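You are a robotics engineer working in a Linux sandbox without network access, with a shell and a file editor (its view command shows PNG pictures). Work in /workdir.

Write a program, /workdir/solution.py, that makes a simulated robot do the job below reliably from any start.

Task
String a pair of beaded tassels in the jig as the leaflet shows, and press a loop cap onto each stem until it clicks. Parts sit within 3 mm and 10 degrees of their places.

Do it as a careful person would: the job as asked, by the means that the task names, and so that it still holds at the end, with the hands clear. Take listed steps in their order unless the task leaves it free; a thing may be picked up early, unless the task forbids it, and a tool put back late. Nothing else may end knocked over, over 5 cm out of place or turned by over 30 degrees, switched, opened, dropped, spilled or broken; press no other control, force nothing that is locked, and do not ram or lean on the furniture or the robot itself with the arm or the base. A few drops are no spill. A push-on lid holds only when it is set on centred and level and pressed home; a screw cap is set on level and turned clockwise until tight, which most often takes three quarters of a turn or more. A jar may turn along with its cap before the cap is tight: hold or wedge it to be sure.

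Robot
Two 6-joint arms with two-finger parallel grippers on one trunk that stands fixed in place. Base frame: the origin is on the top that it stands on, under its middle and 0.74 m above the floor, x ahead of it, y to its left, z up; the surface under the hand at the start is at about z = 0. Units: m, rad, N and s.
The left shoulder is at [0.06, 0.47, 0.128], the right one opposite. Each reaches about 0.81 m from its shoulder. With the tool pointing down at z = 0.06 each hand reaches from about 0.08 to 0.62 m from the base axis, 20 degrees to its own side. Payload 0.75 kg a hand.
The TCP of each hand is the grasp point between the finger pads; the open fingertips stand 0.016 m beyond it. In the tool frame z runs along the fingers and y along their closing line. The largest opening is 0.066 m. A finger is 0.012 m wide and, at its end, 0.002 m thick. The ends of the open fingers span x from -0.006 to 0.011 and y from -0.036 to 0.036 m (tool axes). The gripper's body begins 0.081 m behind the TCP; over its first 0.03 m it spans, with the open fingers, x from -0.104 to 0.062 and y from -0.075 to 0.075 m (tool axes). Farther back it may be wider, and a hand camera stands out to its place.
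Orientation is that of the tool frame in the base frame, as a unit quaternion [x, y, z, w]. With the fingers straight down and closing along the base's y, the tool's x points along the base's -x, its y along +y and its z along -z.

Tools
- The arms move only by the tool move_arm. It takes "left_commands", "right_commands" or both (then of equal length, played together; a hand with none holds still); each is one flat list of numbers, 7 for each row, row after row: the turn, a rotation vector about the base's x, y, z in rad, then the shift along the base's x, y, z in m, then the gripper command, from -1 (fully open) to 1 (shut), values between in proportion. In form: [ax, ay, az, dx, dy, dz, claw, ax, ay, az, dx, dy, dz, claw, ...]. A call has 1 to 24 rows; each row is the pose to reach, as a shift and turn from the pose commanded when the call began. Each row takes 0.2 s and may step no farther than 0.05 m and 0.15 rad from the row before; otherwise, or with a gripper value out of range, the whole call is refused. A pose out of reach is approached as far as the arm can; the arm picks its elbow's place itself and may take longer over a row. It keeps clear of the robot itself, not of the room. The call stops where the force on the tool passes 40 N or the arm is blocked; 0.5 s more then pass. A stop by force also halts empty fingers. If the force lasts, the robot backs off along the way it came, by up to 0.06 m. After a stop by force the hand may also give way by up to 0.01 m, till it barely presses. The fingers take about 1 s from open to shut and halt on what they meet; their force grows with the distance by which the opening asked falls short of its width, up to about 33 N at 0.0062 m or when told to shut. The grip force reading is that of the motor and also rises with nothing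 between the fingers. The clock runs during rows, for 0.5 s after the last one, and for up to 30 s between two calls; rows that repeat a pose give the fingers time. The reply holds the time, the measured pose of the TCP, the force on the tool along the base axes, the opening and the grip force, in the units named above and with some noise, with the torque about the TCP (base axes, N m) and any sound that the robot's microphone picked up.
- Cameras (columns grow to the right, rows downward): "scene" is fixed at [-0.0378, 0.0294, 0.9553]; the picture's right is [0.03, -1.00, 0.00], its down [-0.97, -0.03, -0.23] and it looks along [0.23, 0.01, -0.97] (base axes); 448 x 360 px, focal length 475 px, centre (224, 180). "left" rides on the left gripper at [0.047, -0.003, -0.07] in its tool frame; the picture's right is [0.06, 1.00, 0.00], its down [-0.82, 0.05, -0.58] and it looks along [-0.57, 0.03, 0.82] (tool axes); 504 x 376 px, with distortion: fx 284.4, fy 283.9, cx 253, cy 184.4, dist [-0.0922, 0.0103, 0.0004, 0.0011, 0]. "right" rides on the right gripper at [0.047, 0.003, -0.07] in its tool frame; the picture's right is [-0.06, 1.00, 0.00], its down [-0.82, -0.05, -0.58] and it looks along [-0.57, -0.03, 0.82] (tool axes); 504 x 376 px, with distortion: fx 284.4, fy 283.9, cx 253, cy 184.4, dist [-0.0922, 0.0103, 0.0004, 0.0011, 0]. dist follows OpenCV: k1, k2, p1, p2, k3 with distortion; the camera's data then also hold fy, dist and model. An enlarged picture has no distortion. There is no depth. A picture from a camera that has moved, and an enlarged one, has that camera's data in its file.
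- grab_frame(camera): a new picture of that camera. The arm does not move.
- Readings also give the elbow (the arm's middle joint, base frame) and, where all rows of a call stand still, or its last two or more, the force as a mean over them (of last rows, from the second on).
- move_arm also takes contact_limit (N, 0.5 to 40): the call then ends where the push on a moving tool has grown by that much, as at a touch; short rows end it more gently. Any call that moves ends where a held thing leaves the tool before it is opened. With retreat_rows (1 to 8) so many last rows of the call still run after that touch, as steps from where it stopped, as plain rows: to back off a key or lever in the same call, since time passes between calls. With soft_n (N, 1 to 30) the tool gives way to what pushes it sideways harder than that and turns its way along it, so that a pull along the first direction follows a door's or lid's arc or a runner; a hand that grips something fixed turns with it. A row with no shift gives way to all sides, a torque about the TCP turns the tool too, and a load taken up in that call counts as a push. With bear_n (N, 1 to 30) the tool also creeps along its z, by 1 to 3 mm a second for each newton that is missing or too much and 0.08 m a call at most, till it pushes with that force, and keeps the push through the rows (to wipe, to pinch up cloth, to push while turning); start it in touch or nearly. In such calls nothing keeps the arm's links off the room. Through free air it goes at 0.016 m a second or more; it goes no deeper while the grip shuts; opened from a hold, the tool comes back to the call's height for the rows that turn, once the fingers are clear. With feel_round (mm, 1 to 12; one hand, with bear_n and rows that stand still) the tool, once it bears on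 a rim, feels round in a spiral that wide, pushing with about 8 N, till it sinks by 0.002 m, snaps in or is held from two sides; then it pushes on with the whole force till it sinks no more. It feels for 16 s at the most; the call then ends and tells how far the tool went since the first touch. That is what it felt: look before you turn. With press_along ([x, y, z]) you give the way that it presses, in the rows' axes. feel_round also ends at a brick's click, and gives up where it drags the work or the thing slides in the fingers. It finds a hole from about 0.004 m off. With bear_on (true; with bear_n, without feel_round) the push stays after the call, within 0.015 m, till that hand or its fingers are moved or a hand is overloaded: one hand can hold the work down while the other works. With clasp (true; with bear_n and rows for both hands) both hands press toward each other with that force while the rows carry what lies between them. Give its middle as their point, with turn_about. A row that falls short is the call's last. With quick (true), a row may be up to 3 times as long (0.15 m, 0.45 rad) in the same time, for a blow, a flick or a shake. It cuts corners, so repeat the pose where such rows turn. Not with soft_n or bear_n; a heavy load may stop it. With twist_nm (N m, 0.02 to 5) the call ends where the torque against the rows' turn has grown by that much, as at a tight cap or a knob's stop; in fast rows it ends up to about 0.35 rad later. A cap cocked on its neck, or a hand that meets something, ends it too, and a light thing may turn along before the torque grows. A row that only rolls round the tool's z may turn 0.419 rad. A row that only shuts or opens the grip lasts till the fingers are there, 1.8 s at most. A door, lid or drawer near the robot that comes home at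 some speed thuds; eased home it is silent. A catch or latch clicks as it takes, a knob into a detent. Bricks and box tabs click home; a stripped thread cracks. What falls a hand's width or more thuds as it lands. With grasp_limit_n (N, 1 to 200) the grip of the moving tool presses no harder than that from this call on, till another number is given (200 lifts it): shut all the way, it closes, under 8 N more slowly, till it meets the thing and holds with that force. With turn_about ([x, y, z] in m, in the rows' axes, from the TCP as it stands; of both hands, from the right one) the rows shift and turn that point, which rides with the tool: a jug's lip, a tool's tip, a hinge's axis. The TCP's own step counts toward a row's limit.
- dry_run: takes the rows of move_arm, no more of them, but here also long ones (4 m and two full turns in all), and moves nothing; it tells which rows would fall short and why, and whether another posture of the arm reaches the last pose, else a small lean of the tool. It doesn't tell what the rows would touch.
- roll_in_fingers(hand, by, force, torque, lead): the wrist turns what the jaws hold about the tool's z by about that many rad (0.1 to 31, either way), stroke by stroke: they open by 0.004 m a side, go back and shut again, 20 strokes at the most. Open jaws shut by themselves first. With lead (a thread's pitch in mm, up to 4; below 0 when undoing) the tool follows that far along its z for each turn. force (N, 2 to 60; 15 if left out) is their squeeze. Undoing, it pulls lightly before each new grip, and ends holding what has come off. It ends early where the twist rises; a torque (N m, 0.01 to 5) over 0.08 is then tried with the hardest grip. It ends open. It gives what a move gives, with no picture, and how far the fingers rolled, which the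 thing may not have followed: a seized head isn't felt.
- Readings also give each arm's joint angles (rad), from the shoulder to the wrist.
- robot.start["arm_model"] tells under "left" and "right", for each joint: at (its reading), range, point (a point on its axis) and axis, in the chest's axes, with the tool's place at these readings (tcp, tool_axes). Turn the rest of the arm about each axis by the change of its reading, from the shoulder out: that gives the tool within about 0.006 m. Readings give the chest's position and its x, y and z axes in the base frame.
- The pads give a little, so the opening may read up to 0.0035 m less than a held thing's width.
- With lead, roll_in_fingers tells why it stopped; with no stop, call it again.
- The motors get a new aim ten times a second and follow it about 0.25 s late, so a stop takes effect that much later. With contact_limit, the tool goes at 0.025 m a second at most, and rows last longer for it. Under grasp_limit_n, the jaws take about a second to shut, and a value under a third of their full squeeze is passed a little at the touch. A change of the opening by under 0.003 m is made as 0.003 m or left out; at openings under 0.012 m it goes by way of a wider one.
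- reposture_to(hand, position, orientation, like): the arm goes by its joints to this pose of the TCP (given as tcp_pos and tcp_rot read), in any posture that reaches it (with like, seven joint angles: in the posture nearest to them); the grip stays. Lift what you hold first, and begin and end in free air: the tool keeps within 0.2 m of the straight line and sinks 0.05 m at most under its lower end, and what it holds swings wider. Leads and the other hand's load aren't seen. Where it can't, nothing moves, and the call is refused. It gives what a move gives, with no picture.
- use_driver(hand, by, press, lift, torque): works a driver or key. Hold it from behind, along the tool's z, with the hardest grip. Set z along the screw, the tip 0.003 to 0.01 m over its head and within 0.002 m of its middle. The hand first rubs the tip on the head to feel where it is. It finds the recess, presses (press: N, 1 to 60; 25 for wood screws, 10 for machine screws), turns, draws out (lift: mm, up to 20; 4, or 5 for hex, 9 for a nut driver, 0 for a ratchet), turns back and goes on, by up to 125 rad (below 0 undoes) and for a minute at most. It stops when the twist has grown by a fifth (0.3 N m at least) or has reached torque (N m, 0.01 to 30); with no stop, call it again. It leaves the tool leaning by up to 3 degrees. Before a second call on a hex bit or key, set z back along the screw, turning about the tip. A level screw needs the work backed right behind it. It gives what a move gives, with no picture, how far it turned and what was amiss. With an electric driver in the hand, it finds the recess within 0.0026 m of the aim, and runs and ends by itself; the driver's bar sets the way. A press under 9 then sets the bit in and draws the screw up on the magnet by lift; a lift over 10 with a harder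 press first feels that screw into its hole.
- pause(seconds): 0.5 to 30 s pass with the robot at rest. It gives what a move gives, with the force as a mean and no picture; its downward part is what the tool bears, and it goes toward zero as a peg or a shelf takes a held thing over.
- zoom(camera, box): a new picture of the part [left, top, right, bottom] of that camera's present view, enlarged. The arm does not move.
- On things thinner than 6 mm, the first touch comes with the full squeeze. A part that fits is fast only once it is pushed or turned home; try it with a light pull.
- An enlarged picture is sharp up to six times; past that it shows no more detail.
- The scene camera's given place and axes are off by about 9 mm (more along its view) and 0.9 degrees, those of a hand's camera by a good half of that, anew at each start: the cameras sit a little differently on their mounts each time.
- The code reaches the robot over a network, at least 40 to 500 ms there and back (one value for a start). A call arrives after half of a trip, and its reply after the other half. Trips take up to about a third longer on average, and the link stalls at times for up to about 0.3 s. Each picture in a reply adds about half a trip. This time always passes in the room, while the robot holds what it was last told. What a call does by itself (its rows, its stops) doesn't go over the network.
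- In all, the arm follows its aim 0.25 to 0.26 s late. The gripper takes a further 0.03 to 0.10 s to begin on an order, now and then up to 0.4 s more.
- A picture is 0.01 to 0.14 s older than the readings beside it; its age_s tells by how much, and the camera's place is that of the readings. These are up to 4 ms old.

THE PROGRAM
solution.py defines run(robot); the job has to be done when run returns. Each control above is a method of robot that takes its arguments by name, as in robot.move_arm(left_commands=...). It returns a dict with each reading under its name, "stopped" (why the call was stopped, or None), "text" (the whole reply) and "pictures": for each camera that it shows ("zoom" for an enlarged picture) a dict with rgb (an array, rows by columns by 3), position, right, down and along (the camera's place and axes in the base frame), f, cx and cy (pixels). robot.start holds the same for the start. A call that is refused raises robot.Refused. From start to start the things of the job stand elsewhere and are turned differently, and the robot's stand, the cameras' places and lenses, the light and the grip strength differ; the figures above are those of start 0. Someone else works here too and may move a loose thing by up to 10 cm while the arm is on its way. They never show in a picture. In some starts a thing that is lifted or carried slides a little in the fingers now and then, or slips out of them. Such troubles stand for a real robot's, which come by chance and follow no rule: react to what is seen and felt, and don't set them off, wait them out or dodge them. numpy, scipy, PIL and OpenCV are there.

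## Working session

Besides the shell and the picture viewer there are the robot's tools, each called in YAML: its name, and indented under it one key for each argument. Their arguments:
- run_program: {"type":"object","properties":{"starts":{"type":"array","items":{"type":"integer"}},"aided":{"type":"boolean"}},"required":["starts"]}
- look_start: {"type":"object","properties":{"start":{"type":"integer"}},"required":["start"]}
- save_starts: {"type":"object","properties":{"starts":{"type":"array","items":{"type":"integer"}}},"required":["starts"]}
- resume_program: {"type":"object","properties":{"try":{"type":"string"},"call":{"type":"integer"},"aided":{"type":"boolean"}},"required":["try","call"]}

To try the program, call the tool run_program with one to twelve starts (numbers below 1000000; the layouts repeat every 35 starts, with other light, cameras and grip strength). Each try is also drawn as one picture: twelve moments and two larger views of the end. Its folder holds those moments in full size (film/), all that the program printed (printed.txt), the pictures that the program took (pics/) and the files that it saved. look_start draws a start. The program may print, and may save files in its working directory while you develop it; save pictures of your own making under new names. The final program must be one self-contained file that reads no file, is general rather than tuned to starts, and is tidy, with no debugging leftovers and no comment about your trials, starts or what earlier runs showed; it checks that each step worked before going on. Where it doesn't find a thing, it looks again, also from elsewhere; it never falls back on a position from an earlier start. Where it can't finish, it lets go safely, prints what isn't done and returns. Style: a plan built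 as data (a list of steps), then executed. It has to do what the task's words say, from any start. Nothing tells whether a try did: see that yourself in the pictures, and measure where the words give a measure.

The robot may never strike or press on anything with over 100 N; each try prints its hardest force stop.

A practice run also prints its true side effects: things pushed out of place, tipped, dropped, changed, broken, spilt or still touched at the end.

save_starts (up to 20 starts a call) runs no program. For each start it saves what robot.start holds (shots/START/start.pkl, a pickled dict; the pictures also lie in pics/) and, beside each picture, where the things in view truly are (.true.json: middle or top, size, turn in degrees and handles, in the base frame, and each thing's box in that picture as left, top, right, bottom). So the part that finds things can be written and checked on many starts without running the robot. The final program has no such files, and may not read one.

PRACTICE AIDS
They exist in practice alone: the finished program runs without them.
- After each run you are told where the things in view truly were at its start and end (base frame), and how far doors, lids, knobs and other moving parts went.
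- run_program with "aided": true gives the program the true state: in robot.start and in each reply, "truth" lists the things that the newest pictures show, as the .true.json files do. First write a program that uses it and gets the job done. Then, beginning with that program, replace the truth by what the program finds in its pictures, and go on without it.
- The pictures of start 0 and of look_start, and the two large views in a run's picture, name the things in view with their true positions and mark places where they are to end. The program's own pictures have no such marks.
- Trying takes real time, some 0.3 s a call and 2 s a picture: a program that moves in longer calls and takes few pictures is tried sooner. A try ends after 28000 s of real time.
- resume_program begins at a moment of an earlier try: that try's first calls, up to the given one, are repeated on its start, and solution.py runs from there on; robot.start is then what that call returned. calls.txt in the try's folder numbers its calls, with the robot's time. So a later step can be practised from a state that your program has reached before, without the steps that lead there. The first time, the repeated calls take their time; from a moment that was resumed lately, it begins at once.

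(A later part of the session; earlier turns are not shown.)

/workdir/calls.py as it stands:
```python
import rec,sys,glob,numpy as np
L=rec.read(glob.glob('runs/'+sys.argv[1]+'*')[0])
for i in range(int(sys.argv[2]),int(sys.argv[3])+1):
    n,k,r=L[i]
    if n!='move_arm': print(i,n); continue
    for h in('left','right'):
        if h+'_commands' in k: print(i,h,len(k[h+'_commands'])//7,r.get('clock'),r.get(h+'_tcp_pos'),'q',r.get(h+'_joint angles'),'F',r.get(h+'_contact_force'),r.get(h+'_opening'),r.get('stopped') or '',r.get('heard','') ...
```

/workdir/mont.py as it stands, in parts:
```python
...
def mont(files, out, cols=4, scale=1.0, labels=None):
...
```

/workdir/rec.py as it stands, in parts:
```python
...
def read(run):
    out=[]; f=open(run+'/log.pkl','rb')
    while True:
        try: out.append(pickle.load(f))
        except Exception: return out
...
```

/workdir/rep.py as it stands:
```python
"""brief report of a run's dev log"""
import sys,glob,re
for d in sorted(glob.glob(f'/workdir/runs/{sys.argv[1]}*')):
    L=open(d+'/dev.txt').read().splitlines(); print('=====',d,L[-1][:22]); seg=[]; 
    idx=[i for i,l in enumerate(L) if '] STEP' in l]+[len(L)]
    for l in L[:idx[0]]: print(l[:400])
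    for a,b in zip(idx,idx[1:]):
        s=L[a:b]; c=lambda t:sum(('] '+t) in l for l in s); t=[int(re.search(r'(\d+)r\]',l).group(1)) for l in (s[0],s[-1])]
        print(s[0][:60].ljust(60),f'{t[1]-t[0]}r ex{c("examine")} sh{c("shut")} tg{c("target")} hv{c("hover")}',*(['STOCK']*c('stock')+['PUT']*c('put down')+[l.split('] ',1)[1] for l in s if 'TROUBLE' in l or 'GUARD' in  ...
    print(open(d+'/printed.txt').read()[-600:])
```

```bash
cd /workdir && python3 - <<'P'
import rec,glob
for d in sorted(glob.glob('runs/01[89]*')+glob.glob('runs/020*')):
    L=rec.read(d)
    for i,(n,k,r) in enumerate(L):
        t=r.get('text','')
        if 'out of reach' in t or r.get('stopped') or 'refused' in r or 'short' in t:
            print(d,i,n,r.get('stopped'),'|',t.split('\n')[0][:330], r.get('refused',''))
P
python3 rep.py 019 | cut -c1-220
```

```text
runs/018_start1 476 move_arm stopped in row 2 (right hand): the force on the tool passed its limit at 40 N (the readings are from after the stop); the commanded pose is now the measured one | clock: 791.9 
runs/018_start1 490 move_arm stopped in row 2 (right hand): the force on the tool passed its limit at 40 N (the readings are from after the stop); the commanded pose is now the measured one | clock: 808.2 
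runs/018_start1 506 move_arm stopped in row 2 (right hand): the force on the tool passed its limit at 40 N (the readings are from after the stop); the commanded pose is now the measured one | clock: 826.9 
runs/018_start1 521 move_arm stopped in row 2 (right hand): the force on the tool passed its limit at 40 N (the readings are from after the stop); the commanded pose is now the measured one | clock: 844.6 
runs/018_start1 536 move_arm stopped in row 2 (right hand): the force on the tool passed its limit at 40 N (the readings are from after the stop); the commanded pose is now the measured one | clock: 863.0 
runs/018_start1 555 move_arm stopped in row 2 (right hand): the force on the tool passed its limit at 40 N (the readings are from after the stop); the commanded pose is now the measured one | clock: 885.8 
runs/018_start1 572 move_arm stopped in row 2 (right hand): the force on the tool passed its limit at 40 N (the readings are from after the stop); the commanded pose is now the measured one | clock: 905.6 
runs/018_start1 588 move_arm stopped in row 2 (right hand): the force on the tool passed its limit at 40 N (the readings are from after the stop); the commanded pose is now the measured one | clock: 923.9 
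runs/018_start1 603 move_arm stopped in row 2 (right hand): the force on the tool passed its limit at 40 N (the readings are from after the stop); the commanded pose is now the measured one | clock: 941.6 
runs/018_start1 620 move_arm stopped in row 2 (right hand): the force on the tool passed its limit at 40 N (the readings are from after the stop); the commanded pose is now the measured one | clock: 961.3 
runs/018_start1 639 move_arm stopped in row 2 (right hand): the force on the tool passed its limit at 40 N (the readings are from after the stop); the commanded pose is now the measured one | clock: 983.5 
runs/018_start1 655 move_arm stopped in row 2 (right hand): the force on the tool passed its limit at 40 N (the readings are from after the stop); the commanded pose is now the measured one | clock: 1002.9 
runs/018_start1 670 move_arm stopped in row 2 (right hand): the force on the tool passed its limit at 40 N (the readings are from after the stop); the commanded pose is now the measured one | clock: 1020.3 
runs/018_start1 687 move_arm stopped in row 2 (right hand): the force on the tool passed its limit at 40 N (the readings are from after the stop); the commanded pose is now the measured one | clock: 1040.6 
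runs/018_start1 704 move_arm stopped in row 2 (right hand): the force on the tool passed its limit at 40 N (the readings are from after the stop); the commanded pose is now the measured one | clock: 1059.8 
runs/018_start1 724 move_arm stopped in row 2 (right hand): the force on the tool passed its limit at 40 N (the readings are from after the stop); the commanded pose is now the measured one | clock: 1085.6 
runs/018_start1 739 move_arm stopped in row 2 (right hand): the force on the tool passed its limit at 40 N (the readings are from after the stop); the commanded pose is now the measured one | clock: 1103.0 
runs/018_start3 498 move_arm stopped in row 2 (left hand): the force on the tool passed its limit at 42 N (the readings are from after the stop); the commanded pose is now the measured one | clock: 790.5 
runs/018_start3 513 move_arm stopped in row 2 (left hand): the force on the tool passed its limit at 41 N (the readings are from after the stop); the commanded pose is now the measured one | clock: 807.1 
runs/018_start3 529 move_arm stopped in row 2 (left hand): the force on the tool passed its limit at 40 N (the readings are from after the stop); the commanded pose is now the measured one | clock: 824.4 
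runs/018_start3 544 move_arm stopped in row 2 (left hand): the force on the tool passed its limit at 41 N (the readings are from after the stop); the commanded pose is now the measured one | clock: 840.2 
runs/018_start3 558 move_arm stopped in row 2 (left hand): the force on the tool passed its limit at 40 N (the readings are from after the stop); the commanded pose is now the measured one | clock: 855.3 
runs/018_start3 576 move_arm stopped in row 2 (left hand): the force on the tool passed its limit at 40 N (the readings are from after the stop); the commanded pose is now the measured one | clock: 876.0 
runs/018_start3 591 move_arm stopped in row 2 (left hand): the force on the tool passed its limit at 40 N (the readings are from after the stop); the commanded pose is now the measured one | clock: 892.2 
runs/018_start3 607 move_arm stopped in row 2 (left hand): the force on the tool passed its limit at 40 N (the readings are from after the stop); the commanded pose is now the measured one | clock: 909.6 
runs/018_start3 623 move_arm stopped in row 2 (left hand): the force on the tool passed its limit at 40 N (the readings are from after the stop); the commanded pose is now the measured one | clock: 926.9 
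runs/018_start3 640 move_arm stopped in row 2 (left hand): the force on the tool passed its limit at 40 N (the readings are from after the stop); the commanded pose is now the measured one | clock: 945.6 
runs/018_start3 659 move_arm stopped in row 2 (left hand): the force on the tool passed its limit at 40 N (the readings are from after the stop); the commanded pose is now the measured one | clock: 967.1 
runs/018_start3 675 move_arm stopped in row 2 (left hand): the force on the tool passed its limit at 40 N (the readings are from after the stop); the commanded pose is now the measured one | clock: 984.6 
runs/018_start3 691 move_arm stopped in row 2 (left hand): the force on the tool passed its limit at 40 N (the readings are from after the stop); the commanded pose is now the measured one | clock: 1001.4 
runs/018_start3 706 move_arm stopped in row 2 (left hand): the force on the tool passed its limit at 40 N (the readings are from after the stop); the commanded pose is now the measured one | clock: 1018.5 
runs/018_start3 722 move_arm stopped in row 2 (left hand): the force on the tool passed its limit at 40 N (the readings are from after the stop); the commanded pose is now the measured one | clock: 1036.5 
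runs/018_start3 741 move_arm stopped in row 2 (left hand): the force on the tool passed its limit at 40 N (the readings are from after the stop); the commanded pose is now the measured one | clock: 1058.1 
runs/018_start3 758 move_arm stopped in row 2 (left hand): the force on the tool passed its limit at 40 N (the readings are from after the stop); the commanded pose is now the measured one | clock: 1076.9 
runs/018_start3 774 move_arm stopped in row 2 (left hand): the force on the tool passed its limit at 40 N (the readings are from after the stop); the commanded pose is now the measured one | clock: 1095.3 
runs/018_start3 792 move_arm stopped in row 2 (left hand): the force on the tool passed its limit at 40 N (the readings are from after the stop); the commanded pose is now the measured one | clock: 1115.2 
runs/019_start6 304 move_arm None | clock: 443.1 
runs/019_start6 305 move_arm None | clock: 443.9 
runs/019_start6 306 move_arm None | clock: 444.8 
runs/019_start6 307 move_arm None | clock: 445.6 
runs/019_start6 308 move_arm None | clock: 446.3 
runs/019_start6 327 move_arm stopped in row 11 (left hand): the force on the tool passed its limit at 40 N (the readings are from after the stop); the commanded pose is now the measured one | clock: 475.8 
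runs/019_start6 341 move_arm None | clock: 510.2 
runs/019_start6 361 move_arm None | clock: 532.6 
runs/019_start6 364 move_arm None | clock: 533.6 
runs/019_start6 367 move_arm None | clock: 534.6 
runs/019_start6 370 move_arm None | clock: 536.6 
runs/019_start6 373 move_arm None | clock: 538.2 
runs/019_start6 376 move_arm None | clock: 539.2 
runs/019_start6 380 move_arm None | clock: 541.3 
runs/019_start6 381 move_arm None | clock: 543.7 
runs/019_start6 382 move_arm None | clock: 572.2 
runs/019_start6 383 move_arm None | clock: 576.7 
runs/019_start6 385 move_arm None | clock: 579.2 
runs/019_start6 386 move_arm None | clock: 580.0 
runs/019_start6 387 move_arm None | clock: 581.2 
runs/019_start6 388 move_arm None | clock: 582.0 
runs/019_start6 389 move_arm None | clock: 582.8 
runs/019_start6 390 move_arm None | clock: 583.5 
runs/019_start6 393 move_arm None | clock: 584.5 
runs/019_start6 394 move_arm None | clock: 585.5 
runs/019_start6 397 move_arm None | clock: 586.5 
runs/019_start6 401 move_arm None | clock: 589.7 
runs/019_start6 404 move_arm None | clock: 591.7 
runs/019_start6 407 move_arm None | clock: 593.3 
runs/019_start6 411 move_arm None | clock: 596.6 
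runs/019_start6 414 move_arm None | clock: 597.7 
runs/019_start6 417 move_arm None | clock: 598.7 
runs/019_start6 420 move_arm None | clock: 599.7 
runs/019_start6 423 move_arm None | clock: 600.7 
runs/019_start6 426 move_arm None | clock: 601.8 
runs/019_start6 427 move_arm None | clock: 602.6 
runs/019_start6 430 move_arm None | clock: 603.6 
runs/019_start6 431 move_arm None | clock: 604.3 
runs/019_start6 432 move_arm None | clock: 605.2 
runs/019_start6 433 move_arm None | clock: 606.0 
runs/019_start6 434 move_arm None | clock: 636.7 
runs/019_start6 435 move_arm None | clock: 637.5 
runs/019_start6 436 move_arm None | clock: 639.1 
runs/019_start6 437 move_arm None | clock: 639.9 
runs/019_start6 439 move_arm None | clock: 641.8 
runs/019_start6 440 move_arm stopped in row 3 (right hand): the force on the tool passed its limit at 50 N (the readings are from after the stop); the commanded pose is now the measured one | clock: 642.9 
runs/019_start6 447 move_arm None | clock: 653.9 
runs/019_start6 448 move_arm None | clock: 654.6 
runs/019_start6 449 move_arm None | clock: 655.4 
runs/019_start6 450 move_arm None | clock: 658.2 
runs/019_start6 451 move_arm None | clock: 659.1 
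runs/019_start6 452 move_arm None | clock: 659.9 
runs/019_start6 453 move_arm None | clock: 660.7 
runs/019_start6 454 move_arm stopped in row 8 (left hand): the force on the tool passed its limit at 40 N (the readings are from after the stop); the commanded pose is now the measured one | clock: 663.2 
runs/020_start6 10 dry_run None | left hand would fall short: row 8, 9, 10, 11, 12, 13, 14, 15, 16, 17, 18, 19, 20, 21, 22, 23, 24 (row 8: joint 6 at its end (1 is at the shoulder); short by 0.002 m and 0.332 rad; another posture of the arm reaches the last pose) 
runs/020_start6 17 dry_run None | left hand would fall short: row 8, 9, 10, 11, 12, 13, 14, 15, 16, 17, 18, 19, 20, 21, 22, 23, 24 (row 8: joint 6 at its end (1 is at the shoulder); short by 0.001 m and 0.855 rad; another posture of the arm reaches the last pose) 
runs/020_start6 25 dry_run None | left hand would fall short: row 8, 9, 10, 11, 12, 13, 14, 15, 16, 17, 18, 19, 20, 21, 22, 23, 24 (row 8: joint 6 at its end (1 is at the shoulder); short by 0.001 m and 0.244 rad; another posture of the arm reaches the last pose) 
runs/020_start6 29 dry_run None | left hand would fall short: row 24 (row 24: the arm would meet the robot's body; short by 0.012 m and 0.0 rad; no clear posture reaches the last pose from here; it does with the tool turned by [0.052, 0.209, 0.14] rad about the base axes) 
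runs/020_start6 32 dry_run None | left hand would fall short: row 7, 8, 9, 10, 11, 12, 13, 14, 15, 16, 17, 18, 19, 20, 21, 22, 23, 24 (row 7: joint 6 at its end (1 is at the shoulder); short by 0.001 m and 0.838 rad; another posture of the arm reaches the last pose) 
runs/020_start6 43 dry_run None | left hand would fall short: row 7, 8, 9, 10, 11, 12, 13, 14, 15, 16, 17, 18, 19, 20, 21, 22, 23, 24 (row 7: joint 6 at its end (1 is at the shoulder); short by 0.001 m and 0.611 rad; another posture of the arm reaches the last pose) 
runs/020_start6 47 dry_run None | left hand would fall short: row 7, 8, 9, 10, 11, 12, 13, 14, 15, 16, 17, 18, 19, 20, 21, 22, 23, 24 (row 7: joint 6 at its end (1 is at the shoulder); short by 0.002 m and 0.75 rad; another posture of the arm reaches the last pose) 
runs/020_start6 49 dry_run None | left hand would fall short: row 7, 8, 9, 10, 11, 12, 13, 14, 15, 16, 17, 18, 19, 20, 21, 22, 23, 24 (row 7: joint 6 at its end (1 is at the shoulder); short by 0.002 m and 0.785 rad; another posture of the arm reaches the last pose) 
runs/020_start6 50 dry_run None | left hand would fall short: row 24 (row 24: the arm would meet the robot's body; short by 0.009 m and 0.0 rad; no clear posture reaches the last pose from here) 
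runs/020_start6 57 dry_run None | left hand would fall short: row 24 (row 24: the arm would meet the robot's body; short by 0.014 m and 0.0 rad; no clear posture reaches the last pose from here) 
runs/020_start6 69 dry_run None | left hand would fall short: row 24 (row 24: the arm would meet the robot's body; short by 0.013 m and 0.0 rad; no clear posture reaches the last pose from here) 
runs/020_start6 89 dry_run None | left hand would fall short: row 8, 9, 10, 11, 12, 13, 14, 15, 16, 17, 18, 19, 20, 21, 22, 23, 24 (row 8: joint 6 at its end (1 is at the shoulder); short by 0.001 m and 0.384 rad; another posture of the arm reaches the last pose) 
runs/020_start6 90 dry_run None | left hand would fall short: row 23, 24 (row 23: the arm would meet the robot's body; short by 0.004 m and 0.0 rad; no clear posture reaches the last pose from here; it does with the tool turned by [0.175, 0.175, -0.087] rad about the base axes) 
runs/020_start6 92 dry_run None | left hand would fall short: row 23, 24 (row 23: the arm would meet the robot's body; short by 0.005 m and 0.0 rad; no clear posture reaches the last pose from here; it does with the tool turned by [0.07, 0.192, -0.157] rad about the base axes) 
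runs/020_start6 94 dry_run None | left hand would fall short: row 8, 9, 10, 11, 12, 13, 14, 15, 16, 17, 18, 19, 20, 21, 22, 23, 24 (row 8: joint 6 at its end (1 is at the shoulder); short by 0.002 m and 0.454 rad; another posture of the arm reaches the last pose) 
runs/020_start6 96 dry_run None | left hand would fall short: row 24 (row 24: the arm would meet the robot's body; short by 0.006 m and 0.0 rad; no clear posture reaches the last pose from here) 
runs/020_start6 98 dry_run None | left hand would fall short: row 23, 24 (row 23: the arm would meet the robot's body; short by 0.012 m and 0.0 rad; no clear posture reaches the last pose from here) 
runs/020_start6 101 dry_run None | left hand would fall short: row 23, 24 (row 23: the arm would meet the robot's body; short by 0.006 m and 0.0 rad; no clear posture reaches the last pose from here) 
runs/020_start6 102 dry_run None | left hand would fall short: row 24 (row 24: the arm would meet the robot's body; short by 0.016 m and 0.0 rad; no clear posture reaches the last pose from here) 
< truncated lines 110-161 >
..., 17, 18, 19, 20, 21, 22, 23, 24 (row 7: joint 6 at its end (1 is at the shoulder); short by 0.001 m and 0.803 rad; another posture of the arm reaches the last pose) 
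runs/020_start6 366 dry_run None | left hand would fall short: row 8, 9, 10, 11, 12, 13, 14, 15, 16, 17, 18, 19, 20, 21, 22, 23, 24 (row 8: joint 6 at its end (1 is at the shoulder); short by 0.002 m and 0.75 rad; no clear posture reaches the last pose from here) 
runs/020_start6 369 dry_run None | left hand would fall short: row 24 (row 24: the arm would meet the robot's body; short by 0.01 m and 0.0 rad; no clear posture reaches the last pose from here) 
runs/020_start6 380 dry_run None | left hand would fall short: row 8, 9, 10, 11, 12, 13, 14, 15, 16, 17, 18, 19, 20, 21, 22, 23, 24 (row 8: joint 6 at its end (1 is at the shoulder); short by 0.002 m and 0.401 rad; no clear posture reaches the last pose from here) 
runs/020_start6 383 dry_run None | left hand would fall short: row 23, 24 (row 23: the arm would meet the robot's body; short by 0.007 m and 0.0 rad; no clear posture reaches the last pose from here) 
runs/020_start6 384 dry_run None | left hand would fall short: row 24 (row 24: the arm would meet the robot's body; short by 0.006 m and 0.0 rad; no clear posture reaches the last pose from here; it does with the tool turned by [0.017, 0.262, 0.017] rad about the base axes) 
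runs/020_start6 390 dry_run None | left hand would fall short: row 24 (row 24: the arm would meet the robot's body; short by 0.009 m and 0.0 rad; no clear posture reaches the last pose from here; it does with the tool turned by [0.087, 0.244, -0.052] rad about the base axes) 
runs/020_start6 400 dry_run None | left hand would fall short: row 8, 9, 10, 11, 12, 13, 14, 15, 16, 17, 18, 19, 20, 21, 22, 23, 24 (row 8: joint 6 at its end (1 is at the shoulder); short by 0.003 m and 0.733 rad; another posture of the arm reaches the last pose) 
runs/020_start6 401 dry_run None | left hand would fall short: row 23, 24 (row 23: the arm would meet the robot's body; short by 0.007 m and 0.0 rad; no clear posture reaches the last pose from here) 
runs/020_start6 407 dry_run None | left hand would fall short: row 8, 9, 10, 11, 12, 13, 14, 15, 16, 17, 18, 19, 20, 21, 22, 23, 24 (row 8: joint 6 at its end (1 is at the shoulder); short by 0.001 m and 0.541 rad; another posture of the arm reaches the last pose) 
runs/020_start6 410 dry_run None | left hand would fall short: row 24 (row 24: the arm would meet the robot's body; short by 0.01 m and 0.0 rad; no clear posture reaches the last pose from here) 
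runs/020_start6 419 dry_run None | left hand would fall short: row 24 (row 24: the arm would meet the robot's body; short by 0.009 m and 0.0 rad; no clear posture reaches the last pose from here) 
runs/020_start6 431 dry_run None | left hand would fall short: row 8, 9, 10, 11, 12, 13, 14, 15, 16, 17, 18, 19, 20, 21, 22, 23, 24 (row 8: joint 6 at its end (1 is at the shoulder); short by 0.002 m and 0.524 rad; another posture of the arm reaches the last pose) 
runs/020_start6 435 dry_run None | left hand would fall short: row 7, 8, 9, 10, 11, 12, 13, 14, 15, 16, 17, 18, 19, 20, 21, 22, 23, 24 (row 7: joint 6 at its end (1 is at the shoulder); short by 0.002 m and 0.942 rad; another posture of the arm reaches the last pose) 
runs/020_start6 438 dry_run None | left hand would fall short: row 24 (row 24: the arm would meet the robot's body; short by 0.006 m and 0.0 rad; no clear posture reaches the last pose from here; it does with the tool turned by [-0.087, 0.244, 0.07] rad about the base axes) 
runs/020_start6 444 dry_run None | left hand would fall short: row 7, 8, 9, 10, 11, 12, 13, 14, 15, 16, 17, 18, 19, 20, 21, 22, 23, 24 (row 7: joint 6 at its end (1 is at the shoulder); short by 0.001 m and 0.524 rad; another posture of the arm reaches the last pose) 
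runs/020_start6 449 dry_run None | left hand would fall short: row 7, 8, 9, 10, 11, 12, 13, 14, 15, 16, 17, 18, 19, 20, 21, 22, 23, 24 (row 7: joint 6 at its end (1 is at the shoulder); short by 0.002 m and 0.942 rad; another posture of the arm reaches the last pose) 
runs/020_start6 462 dry_run None | left hand would fall short: row 23, 24 (row 23: the arm would meet the robot's body; short by 0.003 m and 0.0 rad; no clear posture reaches the last pose from here) 
runs/020_start6 466 dry_run None | left hand would fall short: row 8, 9, 10, 11, 12, 13, 14, 15, 16, 17, 18, 19, 20, 21, 22, 23, 24 (row 8: joint 6 at its end (1 is at the shoulder); short by 0.002 m and 0.611 rad; another posture of the arm reaches the last pose) 
runs/020_start6 468 dry_run None | left hand would fall short: row 8, 9, 10, 11, 12, 13, 14, 15, 16, 17, 18, 19, 20, 21, 22, 23, 24 (row 8: joint 6 at its end (1 is at the shoulder); short by 0.002 m and 0.628 rad; another posture of the arm reaches the last pose) 
runs/020_start6 473 dry_run None | left hand would fall short: row 8, 9, 10, 11, 12, 13, 14, 15, 16, 17, 18, 19, 20, 21, 22, 23, 24 (row 8: joint 6 at its end (1 is at the shoulder); short by 0.002 m and 0.768 rad; another posture of the arm reaches the last pose) 
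runs/020_start6 477 dry_run None | left hand would fall short: row 24 (row 24: the arm would meet the robot's body; short by 0.009 m and 0.0 rad; no clear posture reaches the last pose from here; it does with the tool turned by [-0.017, 0.262, -0.035] rad about the base axes) 
runs/020_start6 480 dry_run None | left hand would fall short: row 24 (row 24: the arm would meet the robot's body; short by 0.013 m and 0.0 rad; no clear posture reaches the last pose from here) 
runs/020_start6 481 dry_run None | left hand would fall short: row 8, 9, 10, 11, 12, 13, 14, 15, 16, 17, 18, 19, 20, 21, 22, 23, 24 (row 8: joint 6 at its end (1 is at the shoulder); short by 0.001 m and 0.436 rad; another posture of the arm reaches the last pose) 
runs/020_start6 484 dry_run None | left hand would fall short: row 8, 9, 10, 11, 12, 13, 14, 15, 16, 17, 18, 19, 20, 21, 22, 23, 24 (row 8: joint 6 at its end (1 is at the shoulder); short by 0.002 m and 0.541 rad; another posture of the arm reaches the last pose) 
runs/020_start6 491 dry_run None | left hand would fall short: row 23, 24 (row 23: the arm would meet the robot's body; short by 0.014 m and 0.0 rad; no clear posture reaches the last pose from here) 
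runs/020_start6 492 dry_run None | left hand would fall short: row 22, 23, 24 (row 22: the arm would meet the robot's body; short by 0.01 m and 0.0 rad; no clear posture reaches the last pose from here) 
runs/020_start6 498 dry_run None | left hand would fall short: row 22, 23, 24 (row 22: the arm would meet the robot's body; short by 0.009 m and 0.0 rad; no clear posture reaches the last pose from here) 
runs/020_start6 503 dry_run None | left hand would fall short: row 24 (row 24: the arm would meet the robot's body; short by 0.004 m and 0.0 rad; no clear posture reaches the last pose from here; it does with the tool turned by [0.122, 0.175, 0.14] rad about the base axes) 
===== /workdir/runs/019_start12 [537 1014s 1715r] targ
[40 55s 69r] cal [np.int64(1802), np.int64(987)]
[40 55s 159r] stock jig [303.1  16.8  40.2] yaw 38 off [4.1 3.8 0. ] tasse(360,266)1.0 silk (243,-124)1.0 silk (362,210)1.0 tasse(365,-277)1.0 drum (260,71)1.0 bell (312,281)1.0 bell (309,-278)1.0 spare(306,153)1.0 stone
[40 55s 159r] STEP 0 set the tassel in place 0               73r ex1 sh1 tg3 hv1
[64 124s 232r] STEP 1 set the tassel in place 1              170r ex5 sh3 tg3 hv1 PUT PUT TROUBLE the tassel does not lie in the fingers as it should TROUBLE the tassel does not lie in the fingers as it should
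[129 252s 402r] STEP 2 set the bell cap in place 1           79r ex1 sh1 tg3 hv1
[158 304s 481r] STEP 3 set the bell cap in place 0           72r ex1 sh1 tg3 hv1
[184 353s 553r] STEP 4 set the silk ball in place 0          104r ex1 sh1 tg7 hv2
[226 422s 657r] STEP 5 set the silk ball in place 1          79r ex1 sh1 tg3 hv1
[255 472s 736r] STEP 6 set the stone spacer in place 1       70r ex1 sh1 tg3 hv1
[280 516s 806r] STEP 7 set the stone spacer in place 0       75r ex1 sh1 tg3 hv1
[304 562s 881r] STEP 8 set the drum bead in place 0          100r ex3 sh1 tg3 hv1
[334 619s 981r] STEP 9 set the drum bead in place 1          95r ex3 sh1 tg3 hv1
[363 676s 1076r] STEP 10 set the stone spacer in place 1     74r ex1 sh1 tg3 hv1
[387 715s 1150r] STEP 11 set the stone spacer in place 0     85r ex1 sh1 tg3 hv1
[414 761s 1235r] STEP 12 set the pearl in place 0            77r ex1 sh1 tg3 hv1
[435 799s 1312r] STEP 13 set the pearl in place 1            97r ex3 sh1 tg3 hv1
[462 851s 1409r] STEP 14 set the loop cap on 1               97r ex3 sh1 tg3 hv1
[486 907s 1506r] STEP 15 turn the loop and press the cap hom 59r ex0 sh1 tg3 hv1
[500 934s 1565r] STEP 16 set the loop cap on 0               104r ex3 sh1 tg3 hv1
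[525 993s 1669r] STEP 17 turn the loop and press the cap hom 46r ex0 sh1 tg3 hv1
Trouble on the right stem: the tassel does not lie in the fingers as it should.
Trouble on the right stem: the tassel does not lie in the fingers as it should.
Both tassels are strung and both caps have clicked.

===== /workdir/runs/019_start17 [632 1199s 2025r] targ
[40 60s 73r] cal [np.int64(1679), np.int64(1346)]
[40 60s 149r] stock jig [205.6 -18.9  40.1] yaw 33 off [-0.4  2.1  0. ] tasse(307,265)1.0 silk (308,209)1.0 silk (219,-231)1.0 tasse(310,-279)1.0 drum (258,101)1.0 bell (251,265)1.0 bell (254,-279)1.0 spare(252,152)1.0 s
[40 60s 149r] STEP 0 set the tassel in place 0               80r ex1 sh1 tg3 hv1
[67 135s 229r] STEP 1 set the tassel in place 1              104r ex1 sh1 tg5 hv2
[107 206s 333r] STEP 2 set the bell cap in place 1           79r ex1 sh1 tg3 hv1
[133 260s 412r] STEP 3 set the bell cap in place 0           104r ex1 sh1 tg5 hv2
[172 329s 516r] STEP 4 set the silk ball in place 0          68r ex1 sh1 tg3 hv1
[195 374s 584r] STEP 5 set the silk ball in place 1          75r ex1 sh1 tg3 hv1
[223 427s 659r] STEP 6 set the stone spacer in place 1       69r ex1 sh1 tg3 hv1
[247 469s 728r] STEP 7 set the stone spacer in place 0       77r ex1 sh1 tg3 hv1
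[272 515s 805r] STEP 8 set the drum bead in place 0          82r ex1 sh1 tg3 hv1
[302 568s 887r] STEP 9 set the drum bead in place 1          113r ex3 sh1 tg3 hv1
[335 636s 1000r] STEP 10 set the stone spacer in place 1     98r ex1 sh1 tg4 hv1
[360 682s 1098r] STEP 11 set the stone spacer in place 0     134r ex1 sh1 tg6 hv2
[402 754s 1232r] STEP 12 set the pearl in place 0            84r ex1 sh1 tg3 hv1
[429 801s 1316r] STEP 13 set the pearl in place 1            136r ex1 sh1 tg5 hv2
[470 872s 1452r] STEP 14 set the loop cap on 1               323r ex6 sh2 tg12 hv1 STOCK PUT TROUBLE the stem or its socket is not to be seen
[578 1093s 1775r] STEP 15 turn the loop and press the cap ho 76r ex0 sh1 tg3 hv1
[591 1117s 1851r] STEP 16 set the loop cap on 0              109r ex3 sh1 tg3 hv1
[619 1176s 1960r] STEP 17 turn the loop and press the cap ho 65r ex0 sh1 tg3 hv1
Trouble on the right stem: the stem or its socket is not to be seen.
Both tassels are strung and both caps have clicked.

===== /workdir/runs/019_start21 [474 707s 1336r] targe
[40 39s 54r] cal [np.int64(1565), np.int64(1163)]
[40 39s 147r] stock jig [187.6  34.7  40.2] yaw 34 off [ 1.6 -0.3  0. ] silk (227,-179)1.0 tasse(310,311)1.0 silk (311,256)1.0 tasse(311,-233)1.0 bell (254,311)1.0 bell (255,-258)1.0 spare(255,199)1.0 stone(199,-121)1.0 
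[40 39s 147r] STEP 0 set the tassel in place 0               66r ex1 sh1 tg3 hv1
[62 99s 213r] STEP 1 set the tassel in place 1               52r ex1 sh1 tg3 hv1
[86 135s 265r] STEP 2 set the bell cap in place 1            58r ex1 sh1 tg3 hv1
[110 171s 323r] STEP 3 set the bell cap in place 0           65r ex1 sh1 tg3 hv1
[135 210s 388r] STEP 4 set the silk ball in place 0          54r ex1 sh1 tg3 hv1
[157 241s 442r] STEP 5 set the silk ball in place 1          70r ex1 sh1 tg4 hv1
[185 283s 512r] STEP 6 set the stone spacer in place 1       54r ex1 sh1 tg3 hv1
[208 314s 566r] STEP 7 set the stone spacer in place 0       71r ex3 sh1 tg3 hv1
[235 359s 637r] STEP 8 set the drum bead in place 0          60r ex1 sh1 tg3 hv1
[261 392s 697r] STEP 9 set the drum bead in place 1          64r ex1 sh1 tg3 hv1
[287 429s 761r] STEP 10 set the stone spacer in place 1      76r ex4 sh1 tg3 hv1
[317 476s 837r] STEP 11 set the stone spacer in place 0      74r ex2 sh1 tg3 hv1
[345 515s 911r] STEP 12 set the pearl in place 0             49r ex1 sh1 tg3 hv1
[369 544s 960r] STEP 13 set the pearl in place 1             58r ex1 sh1 tg3 hv1
[396 578s 1018r] STEP 14 set the loop cap on 1               103r ex3 sh1 tg3 hv1
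[421 624s 1121r] STEP 15 turn the loop and press the cap hom 68r ex0 sh1 tg3 hv1
[435 643s 1190r] STEP 16 set the loop cap on 0               92r ex3 sh1 tg3 hv1
[461 687s 1282r] STEP 17 turn the loop and press the cap hom 54r ex0 sh1 tg3 hv1
Both tassels are strung and both caps have clicked.

===== /workdir/runs/019_start6 [454 663s 1202r] GUARD
[40 39s 53r] cal [np.int64(1530), np.int64(945)]
[40 39s 139r] stock jig [264.3  24.   40. ] yaw 17 off [-1.7 -1.   0. ] silk (308,255)1.0 silk (196,-177)1.0 tasse(308,310)1.0 tasse(308,-233)1.0 bell (252,310)1.0 bell (174,-247)1.0 spare(252,198)1.0 stone(331,216)1.0 l
[40 39s 139r] STEP 0 set the tassel in place 0               66r ex1 sh1 tg3 hv1
[64 100s 205r] STEP 1 set the tassel in place 1              135r ex2 sh2 tg9 hv2 PUT TROUBLE the tassel does not lie in the fingers as it should
[134 188s 340r] STEP 2 set the bell cap in place 1           58r ex1 sh1 tg3 hv1
[160 224s 398r] STEP 3 set the bell cap in place 0           60r ex1 sh1 tg3 hv1
[184 262s 458r] STEP 4 set the silk ball in place 0          61r ex1 sh1 tg3 hv1
[212 300s 519r] STEP 5 set the silk ball in place 1          64r ex2 sh1 tg3 hv1
[242 343s 583r] STEP 6 set the stone spacer in place 1       71r ex3 sh1 tg3 hv1
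[270 390s 654r] STEP 7 set the stone spacer in place 0       60r ex1 sh1 tg3 hv1
[297 428s 714r] STEP 8 set the drum bead in place 0          488r ex9 sh2 tg0 hv0 STOCK STOCK PUT TROUBLE the arm was stopped: stopped in row 11 (left hand): the force on the tool passed its limit at 40 N (the readings a
m was stopped: stopped in row 11 (left hand): the force on the tool passed its limit at 40 N (the readings are from after the stop); the commanded pose is now the measured one.
Trouble on the left stem: the arm was stopped: stopped in row 3 (right hand): the force on the tool passed its limit at 50 N (the readings are from after the stop); the commanded pose is now the measured one.
Trouble on the left stem: the arm was stopped: stopped in row 8 (left hand): the force on the tool passed its limit at 40 N (the readings are from after the stop); the commanded pose is now the measured one.
GUARD
```

```bash
cd /workdir && python3 - <<'P'
import rec,glob
L=rec.read('runs/019_start6')
for i in (304,341):
    r=L[i][2]; print([l[:300] for l in r['text'].split('\n') if 'reach' in l or 'short' in l]); print([k for k in r if not k.startswith(('left','right'))])
P
python3 calls.py 019_start6 299 310 | cut -c1-200; grep -n "" runs/019_start6/dev.txt | awk -F: '$1>=1' | sed -n '/STEP 8/,/TROUBLE/p' | cut -c1-260 | head -24
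```

```text
["left hand out of reach, approached as far as the arm can: row 2 (row 2: the arm would meet the robot's body; short by 0.009 m and 0.017 rad)"]
['stopped', 'text', 'clock', 'chest position', 'chest axes', 'truth', 'pictures']
['left hand out of reach, approached as far as the arm can: row 14 (row 14: joint 5 at its end (1 is at the shoulder); short by 0.01 m and 0.052 rad)']
['stopped', 'text', 'clock', 'chest position', 'chest axes', 'stops so far', 'truth', 'pictures']
299 zoom
300 left 9 435.0 [0.2014, 0.3604, 0.0558] q [0.689, -0.456, 0.0, 2.621, -0.033, 0.93, 1.522] F [5.9, -5.8, 1.1] 0.0318    | clock: 435.0
301 zoom
302 left 19 441.8 [0.1952, 0.3564, 0.054] q [0.353, -0.531, 0.0, 2.717, 0.4, 0.881, -1.484] F [6.4, -3.2, 0.3] 0.0318    | clock: 441.8
303 zoom
304 left 4 443.1 [0.1928, 0.3569, 0.0481] q [0.349, -0.513, 0.0, 2.733, 0.414, 0.86, -1.496] F [0.2, 0.9, 4.9] 0.0318    | clock: 443.1
305 left 3 443.9 [0.1928, 0.3568, 0.0479] q [0.351, -0.511, 0.0, 2.733, 0.414, 0.86, -1.496] F [0.1, 0.8, 4.4] 0.0318    | clock: 443.9
306 left 7 444.8 [0.1928, 0.3568, 0.0477] q [0.351, -0.511, 0.0, 2.733, 0.414, 0.859, -1.496] F [0.0, 0.9, 5.4] 0.0318    | clock: 444.8
307 left 7 445.6 [0.1929, 0.3568, 0.0476] q [0.351, -0.511, 0.0, 2.733, 0.412, 0.857, -1.496] F [0.3, 0.9, 5.6] 0.0318    | clock: 445.6
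308 left 7 446.3 [0.1928, 0.3568, 0.0474] q [0.351, -0.511, 0.0, 2.735, 0.412, 0.857, -1.496] F [0.4, 0.7, 5.0] 0.0318    | clock: 446.3
309 left 1 447.5 [0.1925, 0.3569, 0.0469] q [0.351, -0.508, 0.0, 2.735, 0.414, 0.857, -1.497] F [0.0, 2.1, 3.0] 0.0    | clock: 447.5
310 left 1 448.6 [0.1923, 0.3567, 0.0469] q [0.351, -0.508, 0.0, 2.735, 0.415, 0.857, -1.501] F [2.6, -1.8, 1.9] 0.0311    | clock: 448.6
184:[297 428s 714r] STEP 8 set the drum bead in place 0
185:[297 428s 715r] pick drum bead [190.7 353.4   9.5] known False left direct True cost 3.4
186:[299 431s 720r] examine drum bead #80 0.73 at [190.2 354.2   7.7] moved [-0.5  0.9 -1.7]  tilt 90 [('drum', 0, -1, 2, 90)] {'drum ': 73} 1  green
187:[299 431s 720r] pick drum bead [190.2 354.2   7.9] known False left direct True cost 4.5
188:[301 435s 726r] examine drum bead #81 0.56 at [190.3 354.1   8.2] moved [ 0.2 -0.1  0.3]  tilt 92 [('drum', 0, -1, 2, 90)] {'drum ': 114} 2  green
189:[301 435s 726r] pick drum bead [190.3 354.1   8.2] known True left direct True cost 6.8
190:[303 442s 733r] examine drum bead #82 0.62 at [190.5 354.    8. ] moved [ 0.2 -0.  -0.3]  tilt 89 [('drum', 0, -1, 2, 90)] {'drum ': 41} 3  green
191:[303 442s 734r] pick drum bead [190.5 354.    8. ] known True left direct True cost 4.5
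192:[308 446s 740r] grasp miss [ 0.4  0.9 26.3] cost 4.5 jaws 32 tilt 21 pitch 70 spot [ 4.   0.  12.5]
193:[309 448s 741r] shut opening 0.0 force 19.7 
194:[311 450s 743r] pick drum bead [190.5 354.    8. ] known False left direct True cost 4.3
195:[314 456s 751r] examine drum bead #83 0.64 at [191.  354.4   7.7] moved [ 0.5  0.4 -0.3]  tilt 90 [('drum', -1, -1, 2, 90)] {'drum ': 55} 1  green
196:[314 456s 751r] pick drum bead [190.8 354.2   8.1] known False left direct True cost 5.5
197:[316 460s 758r] examine drum bead #84 0.68 at [190.3 353.7   8.1] moved [-0.5 -0.5  0. ]  tilt 89 [('drum', 0, -1, 2, 90)] {'drum ': 117} 2  green
198:[316 460s 758r] pick drum bead [190.3 353.7   8.1] known True left direct True cost 5.1
199:[318 464s 761r] examine drum bead #85 0.71 at [190.1 353.8   8.2] moved [-0.2  0.1  0.1]  tilt 89 [('drum', 0, -1, 2, 90)] {'drum ': 62} 3  green
200:[318 464s 761r] pick drum bead [190.1 353.8   8.2] known True left direct True cost 4.7
201:[323 470s 767r] grasp miss [-1.2  2.1 -0.8] cost 4.7 jaws 32 tilt 11 pitch 80 spot [ 4.   0.  10.5]
202:[324 471s 768r] shut opening 18.9 force 25.5 
203:[326 473s 771r] held drum bead #86 0.74 at [4.6 0.  8.9] moved [-1.2  1.3 -0.5] turned 0 pitch 79 roll 0 
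204:[327 476s 775r] TROUBLE the arm was stopped: stopped in row 11 (left hand): the force on the tool passed its limit at 40 N (the readings are from after the stop); the commanded pose is now the measured one
```

```bash
cd /workdir && sed -n '/STEP 14/,/STEP 15/p' runs/019_start17/dev.txt | cut -c1-200; sed -n '/STEP 1 /,/STEP 2 /p' runs/019_start12/dev.txt | cut -c1-200
```

```text
[470 872s 1452r] STEP 14 set the loop cap on 1
[470 872s 1452r] pick loop cap [ 235.4 -123.5    6.1] known False right direct True cost 18.7
[473 881s 1465r] examine loop cap #134 0.78 at [ 236.1 -124.7    5.1] moved [ 0.8 -1.2 -1. ]  tilt 98 [] {'bell ': 3, 'loop ': 47} 1  brass
[473 881s 1465r] pick loop cap [ 236.1 -124.7    5.2] known False right direct True cost 25.9
[475 887s 1477r] examine loop cap #135 0.70 at [ 236.8 -123.5    5.3] moved [0.7 1.2 0.2]  tilt 90 [] {'bell ': -6, 'loop ': 87} 2  brass
[475 887s 1477r] pick loop cap [ 236.8 -123.5    5.3] known True right direct True cost 12.7
[477 897s 1485r] examine loop cap #136 0.79 at [ 235.8 -124.9    5.2] moved [-1.  -1.4 -0.1]  tilt 89 [] {'loop ': 41} 3  brass
[477 897s 1485r] pick loop cap [ 235.8 -124.9    5.2] known True right direct True cost 17.1
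[480 903s 1491r] grasp miss [0.3 0.8 0.8] cost 17.1 jaws 18 tilt 11 pitch 100 spot [ 6.   0.  12.5]
[481 904s 1492r] shut opening 12.2 force 25.0 
[483 906s 1497r] held loop cap #137 0.76 at [ 6.6 -0.3 12.8] moved [ 0.1  0.6 -0.7] turned 1 pitch 101 roll -0 
[485 912s 1506r] target rod #138 0.63 at [163.  -47.2 178.1] moved [-0.2 -2.2  0. ]  tilt 0  brass
[487 915s 1510r] target rod #139 0.00 at [156.2 -52.  175.1] moved [-7. -7. -3.]  tilt 0  plain
[489 918s 1515r] target rod #140 0.00 at [169.5 -38.7 176.3] moved [ 6.3  6.3 -1.8]  tilt 0  plain
[491 920s 1520r] target rod #141 0.00 at [170.2 -48.5 176.3] moved [ 7.  -3.5 -1.8]  tilt 0  plain
[493 924s 1525r] target rod #142 0.00 at [156.9 -51.3 179.9] moved [-6.3 -6.3  1.8]  tilt 0  plain
[495 926s 1530r] target rod #143 0.23 at [164.9 -51.4 175.5] moved [ 1.7 -6.4 -2.6]  tilt 1  plain
[495 926s 1530r] TROUBLE the stem or its socket is not to be seen
[505 945s 1558r] put down loop cap [ 281.  -100.5   11.7]
[546 1010s 1662r] stock jig [205.7 -18.9  40.1] yaw 33 off [-0.3  2.1  0. ] spare(251,155)1.0 loop (158,162)0.9 stone(448,235)0.9 spare(256,-167)0.7 loop (280,-94)0.6 stone(550,-202)0.5 stone(251,50)0
[546 1010s 1663r] pick loop cap [279.9 -94.5   4. ] known False right direct True cost 5.1
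[548 1035s 1688r] examine loop cap #144 0.71 at [278.3 -95.1   4.8] moved [-1.7 -0.6  0.8]  tilt 89 [] {'bell ': -1, 'loop ': 37} 1  brass
[548 1035s 1688r] pick loop cap [278.3 -95.1   4.8] known False right direct True cost 7.3
[550 1042s 1699r] examine loop cap #145 0.70 at [279.9 -95.3   5.1] moved [ 1.7 -0.2  0.4]  tilt 89 [] {'bell ': -7, 'loop ': 68} 2  brass
[550 1042s 1700r] pick loop cap [279.9 -95.3   5.1] known True right direct True cost 8.8
[552 1052s 1708r] examine loop cap #146 0.69 at [278.6 -95.7   4.8] moved [-1.3 -0.4 -0.3]  tilt 90 [] {'loop ': 41} 3  brass
[552 1052s 1709r] pick loop cap [278.6 -95.7   4.8] known True right direct True cost 7.1
[554 1057s 1713r] grasp miss [ 0.1 -1.2  0. ] cost 7.1 jaws 24 tilt 0 pitch 90 spot [ 4.   0.  12.5]
[555 1059s 1715r] shut opening 12.2 force 25.2 
[557 1061s 1720r] held loop cap #147 0.72 at [ 5.2  0.  11.2] moved [-0.1 -0.2 -0.9] turned 0 pitch 90 roll -0 
[559 1066s 1728r] target rod #148 0.44 at [165.2 -47.7 178. ] moved [ 2.  -2.8 -0.1]  tilt 2  brass
[561 1069s 1732r] target rod #149 0.15 at [164.9 -50.  180. ] moved [ 1.7 -5.   1.9]  tilt 0  plain
[563 1072s 1736r] target rod #150 0.45 at [164.8 -48.  178.1] moved [ 1.6 -3.   0. ]  tilt 0  brass
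[565 1074s 1740r] target rod #151 0.63 at [158.5 -43.6 175.5] moved [-4.7  1.4 -2.6]  tilt 0  brass
[567 1077s 1744r] target rod #152 0.46 at [165.2 -48.2 178.1] moved [ 2.  -3.2 -0. ]  tilt 2  brass
[567 1077s 1744r] crossing [165.4 -48.4 178.6] [0.2]
[569 1080s 1749r] held loop cap #153 0.68 at [ 5.6  0.  10.4] moved [ 0.4 -0.  -0.7] turned 1 pitch 90 roll -1 
[573 1087s 1755r] hover miss [0.4 0.5 0.7] F [0.8, 0.0, -5.7] op 12.2  
[574 1089s 1761r] down miss [0.9 1.5 1.4] F [-0.2, -0.1, 3.9] op 12.2  
[575 1089s 1764r] held loop cap #154 0.64 at [ 5.7  0.  10.1] moved [ 0.1  0.  -0.4] turned 0 pitch 90 roll -1 
[578 1093s 1775r] target loop cap #155 0.66 at [163.2 -47.  178.2] moved [-2.3  1.4 -0. ]  tilt 1 loop 151 brass
[578 1093s 1775r] done [('drum', 1, 0, 135, 0), ('stone', 1, 1, 150, 0), ('pearl', 1, 0, 162, 0)]
[578 1093s 1775r] STEP 15 turn the loop and press the cap home 1
[64 124s 232r] STEP 1 set the tassel in place 1
[64 124s 233r] pick tassel [ 365.3 -277.4   37.9] known False right direct True cost 0.3
[67 134s 244r] examine silk ball #9 0.53 at [ 361.1 -273.4   18.3] moved [ -4.2   4.  -19.6]  tilt 85 [('pink', 2, -4, 72, 0)] {'tasse': 19, 'silk ': 22} 1  pink
[67 134s 245r] pick tassel [ 366.6 -279.1   39.9] known False right direct True cost 0.3
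[69 140s 253r] examine tassel #10 0.37 at [ 365.6 -276.5   38.2] moved [-1.1  2.6 -1.7]  tilt 3 [('pink', -2, -1, 52, 0)] {'tasse': 41, 'silk ': 26} 2  pink
[69 140s 254r] pick tassel [ 365.6 -276.5   38.2] known True right direct True cost 2.6
[71 146s 260r] examine tassel #11 0.70 at [ 365.5 -277.6   38.1] moved [-0.1 -1.1 -0.1]  tilt 0 [('pink', -2, 0, 52, 0)] {'tasse': 14} 3  pink
[71 146s 261r] pick tassel [ 365.5 -277.6   38.1] known True right direct True cost 0.8
[75 156s 269r] grasp miss [-0.5 -1.7 -1.2] cost 0.8 jaws 21 tilt 15 pitch 15 spot [-18.5   0.   92. ]
[76 158s 271r] shut opening 1.4 force 32.2 
[78 160s 276r] held tassel #12 0.17 at [-19.   -0.9  90.5] moved [0.4 1.  0.3] turned 1 pitch 15 roll -0 
[78 160s 276r] TROUBLE the tassel does not lie in the fingers as it should
[86 175s 293r] put down tassel [359.4 -99.8  34.4]
[86 175s 294r] pick tassel [359.4 -99.8  34.4] known False right direct True cost 0.3
[89 183s 304r] examine tassel #13 0.53 at [ 361.6 -102.3   29.9] moved [ 2.3 -2.5 -4.5]  tilt 1 [('pink', -1, 1, 52, 0)] {'tasse': 30} 1  pink
[89 183s 305r] pick tassel [ 361.6 -102.3   29.9] known True right direct True cost 0.4
[91 189s 311r] grasp miss [-0.7 -1.3 -0. ] cost 0.4 jaws 21 tilt 5 pitch 5 spot [-3.6  0.  94.7]
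[92 191s 313r] shut opening 1.1 force 26.2 
[94 193s 318r] held tassel #14 0.21 at [-4.   0.6 93.2] moved [-0.4 -1.  -0.9] turned 1 pitch 6 roll 0 
[94 193s 318r] TROUBLE the tassel does not lie in the fingers as it should
[103 208s 339r] put down tassel [ 359.3 -101.    32.8]
[103 208s 340r] pick tassel [ 359.3 -101.    32.8] known False right direct True cost 0.3
[106 216s 350r] examine tassel #15 0.56 at [356.3 -99.6  29.8] moved [-3.   1.4 -3. ]  tilt 1 [('pink', -1, -1, 52, 0)] {'tasse': 37} 1  pink
[106 216s 351r] pick tassel [356.3 -99.6  29.8] known True right direct True cost 0.4
[109 224s 358r] grasp miss [0.8 0.4 0.4] cost 0.4 jaws 21 tilt 5 pitch 5 spot [-3.6  0.  94.7]
[110 226s 360r] shut opening 1.1 force 27.7 
[112 228s 365r] held tassel #16 0.27 at [-3.8  0.8 95.5] moved [ 0.2 -0.9 -0.1] turned 1 pitch 6 roll -0 
[114 231s 369r] target socket #17 0.64 at [263.7 -14.2  39.9] moved [ 0.  -0.3 -0.1]  tilt 1  plain
[116 234s 373r] target socket #18 0.71 at [264.4 -14.4  39.9] moved [ 0.7 -0.5 -0.1]  tilt 1  plain
[116 234s 373r] crossing [264.1 -14.3  40.1] [0.5]
[118 237s 378r] held tassel #19 0.30 at [-3.1  0.4 94.4] moved [ 0.7 -0.4 -1.2] turned 1 pitch 5 roll -0 
[121 242s 385r] hover miss [-0.7  0.1  0.2] F [-3.3, -8.9, -4.3] op 1.1  
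[122 244s 387r] down miss [-1.   0.1  1.1] F [1.3, 1.1, 3.4] op 1.4  
[123 244s 389r] held tassel #20 0.31 at [-2.7  0.9 93.7] moved [ 0.4  0.5 -0.7] turned 0 pitch 5 roll -1 
[124 247s 392r] down miss [-0.8  0.2  0. ] F [0.9, 0.9, 3.1] op 1.4  
[125 248s 394r] down miss [-0.8 -1.3 -0.8] F [-0.6, -1.0, 3.4] op 1.4  
[126 248s 396r] held tassel #21 0.33 at [-2.8  0.7 94. ] moved [-0.1 -0.1  0.3] turned 0 pitch 5 roll -0 
[129 252s 402r] target rod #22 0.72 at [264.2 -14.4 178. ] moved [ 0.1 -0.1  0. ]  tilt 0  brass
[129 252s 402r] done [('pink', -1, 1, 96, 0)]
[129 252s 402r] STEP 2 set the bell cap in place 1
```

```bash
cd /workdir && python3 - <<'P'
import glob; from mont import mont
F=[glob.glob(f'runs/019_start12/d{n:03d}_*.jpg')[0] for n in (9,10,11,12,14,16,19)]+[glob.glob(f'runs/019_start17/d{n:03d}_*.jpg')[0] for n in (137,138,139,140,141,142,143,148,149,150,151,152,153,155)]
mont(F,'tmp/m.png',7)
P
```

```text
(no output)
```

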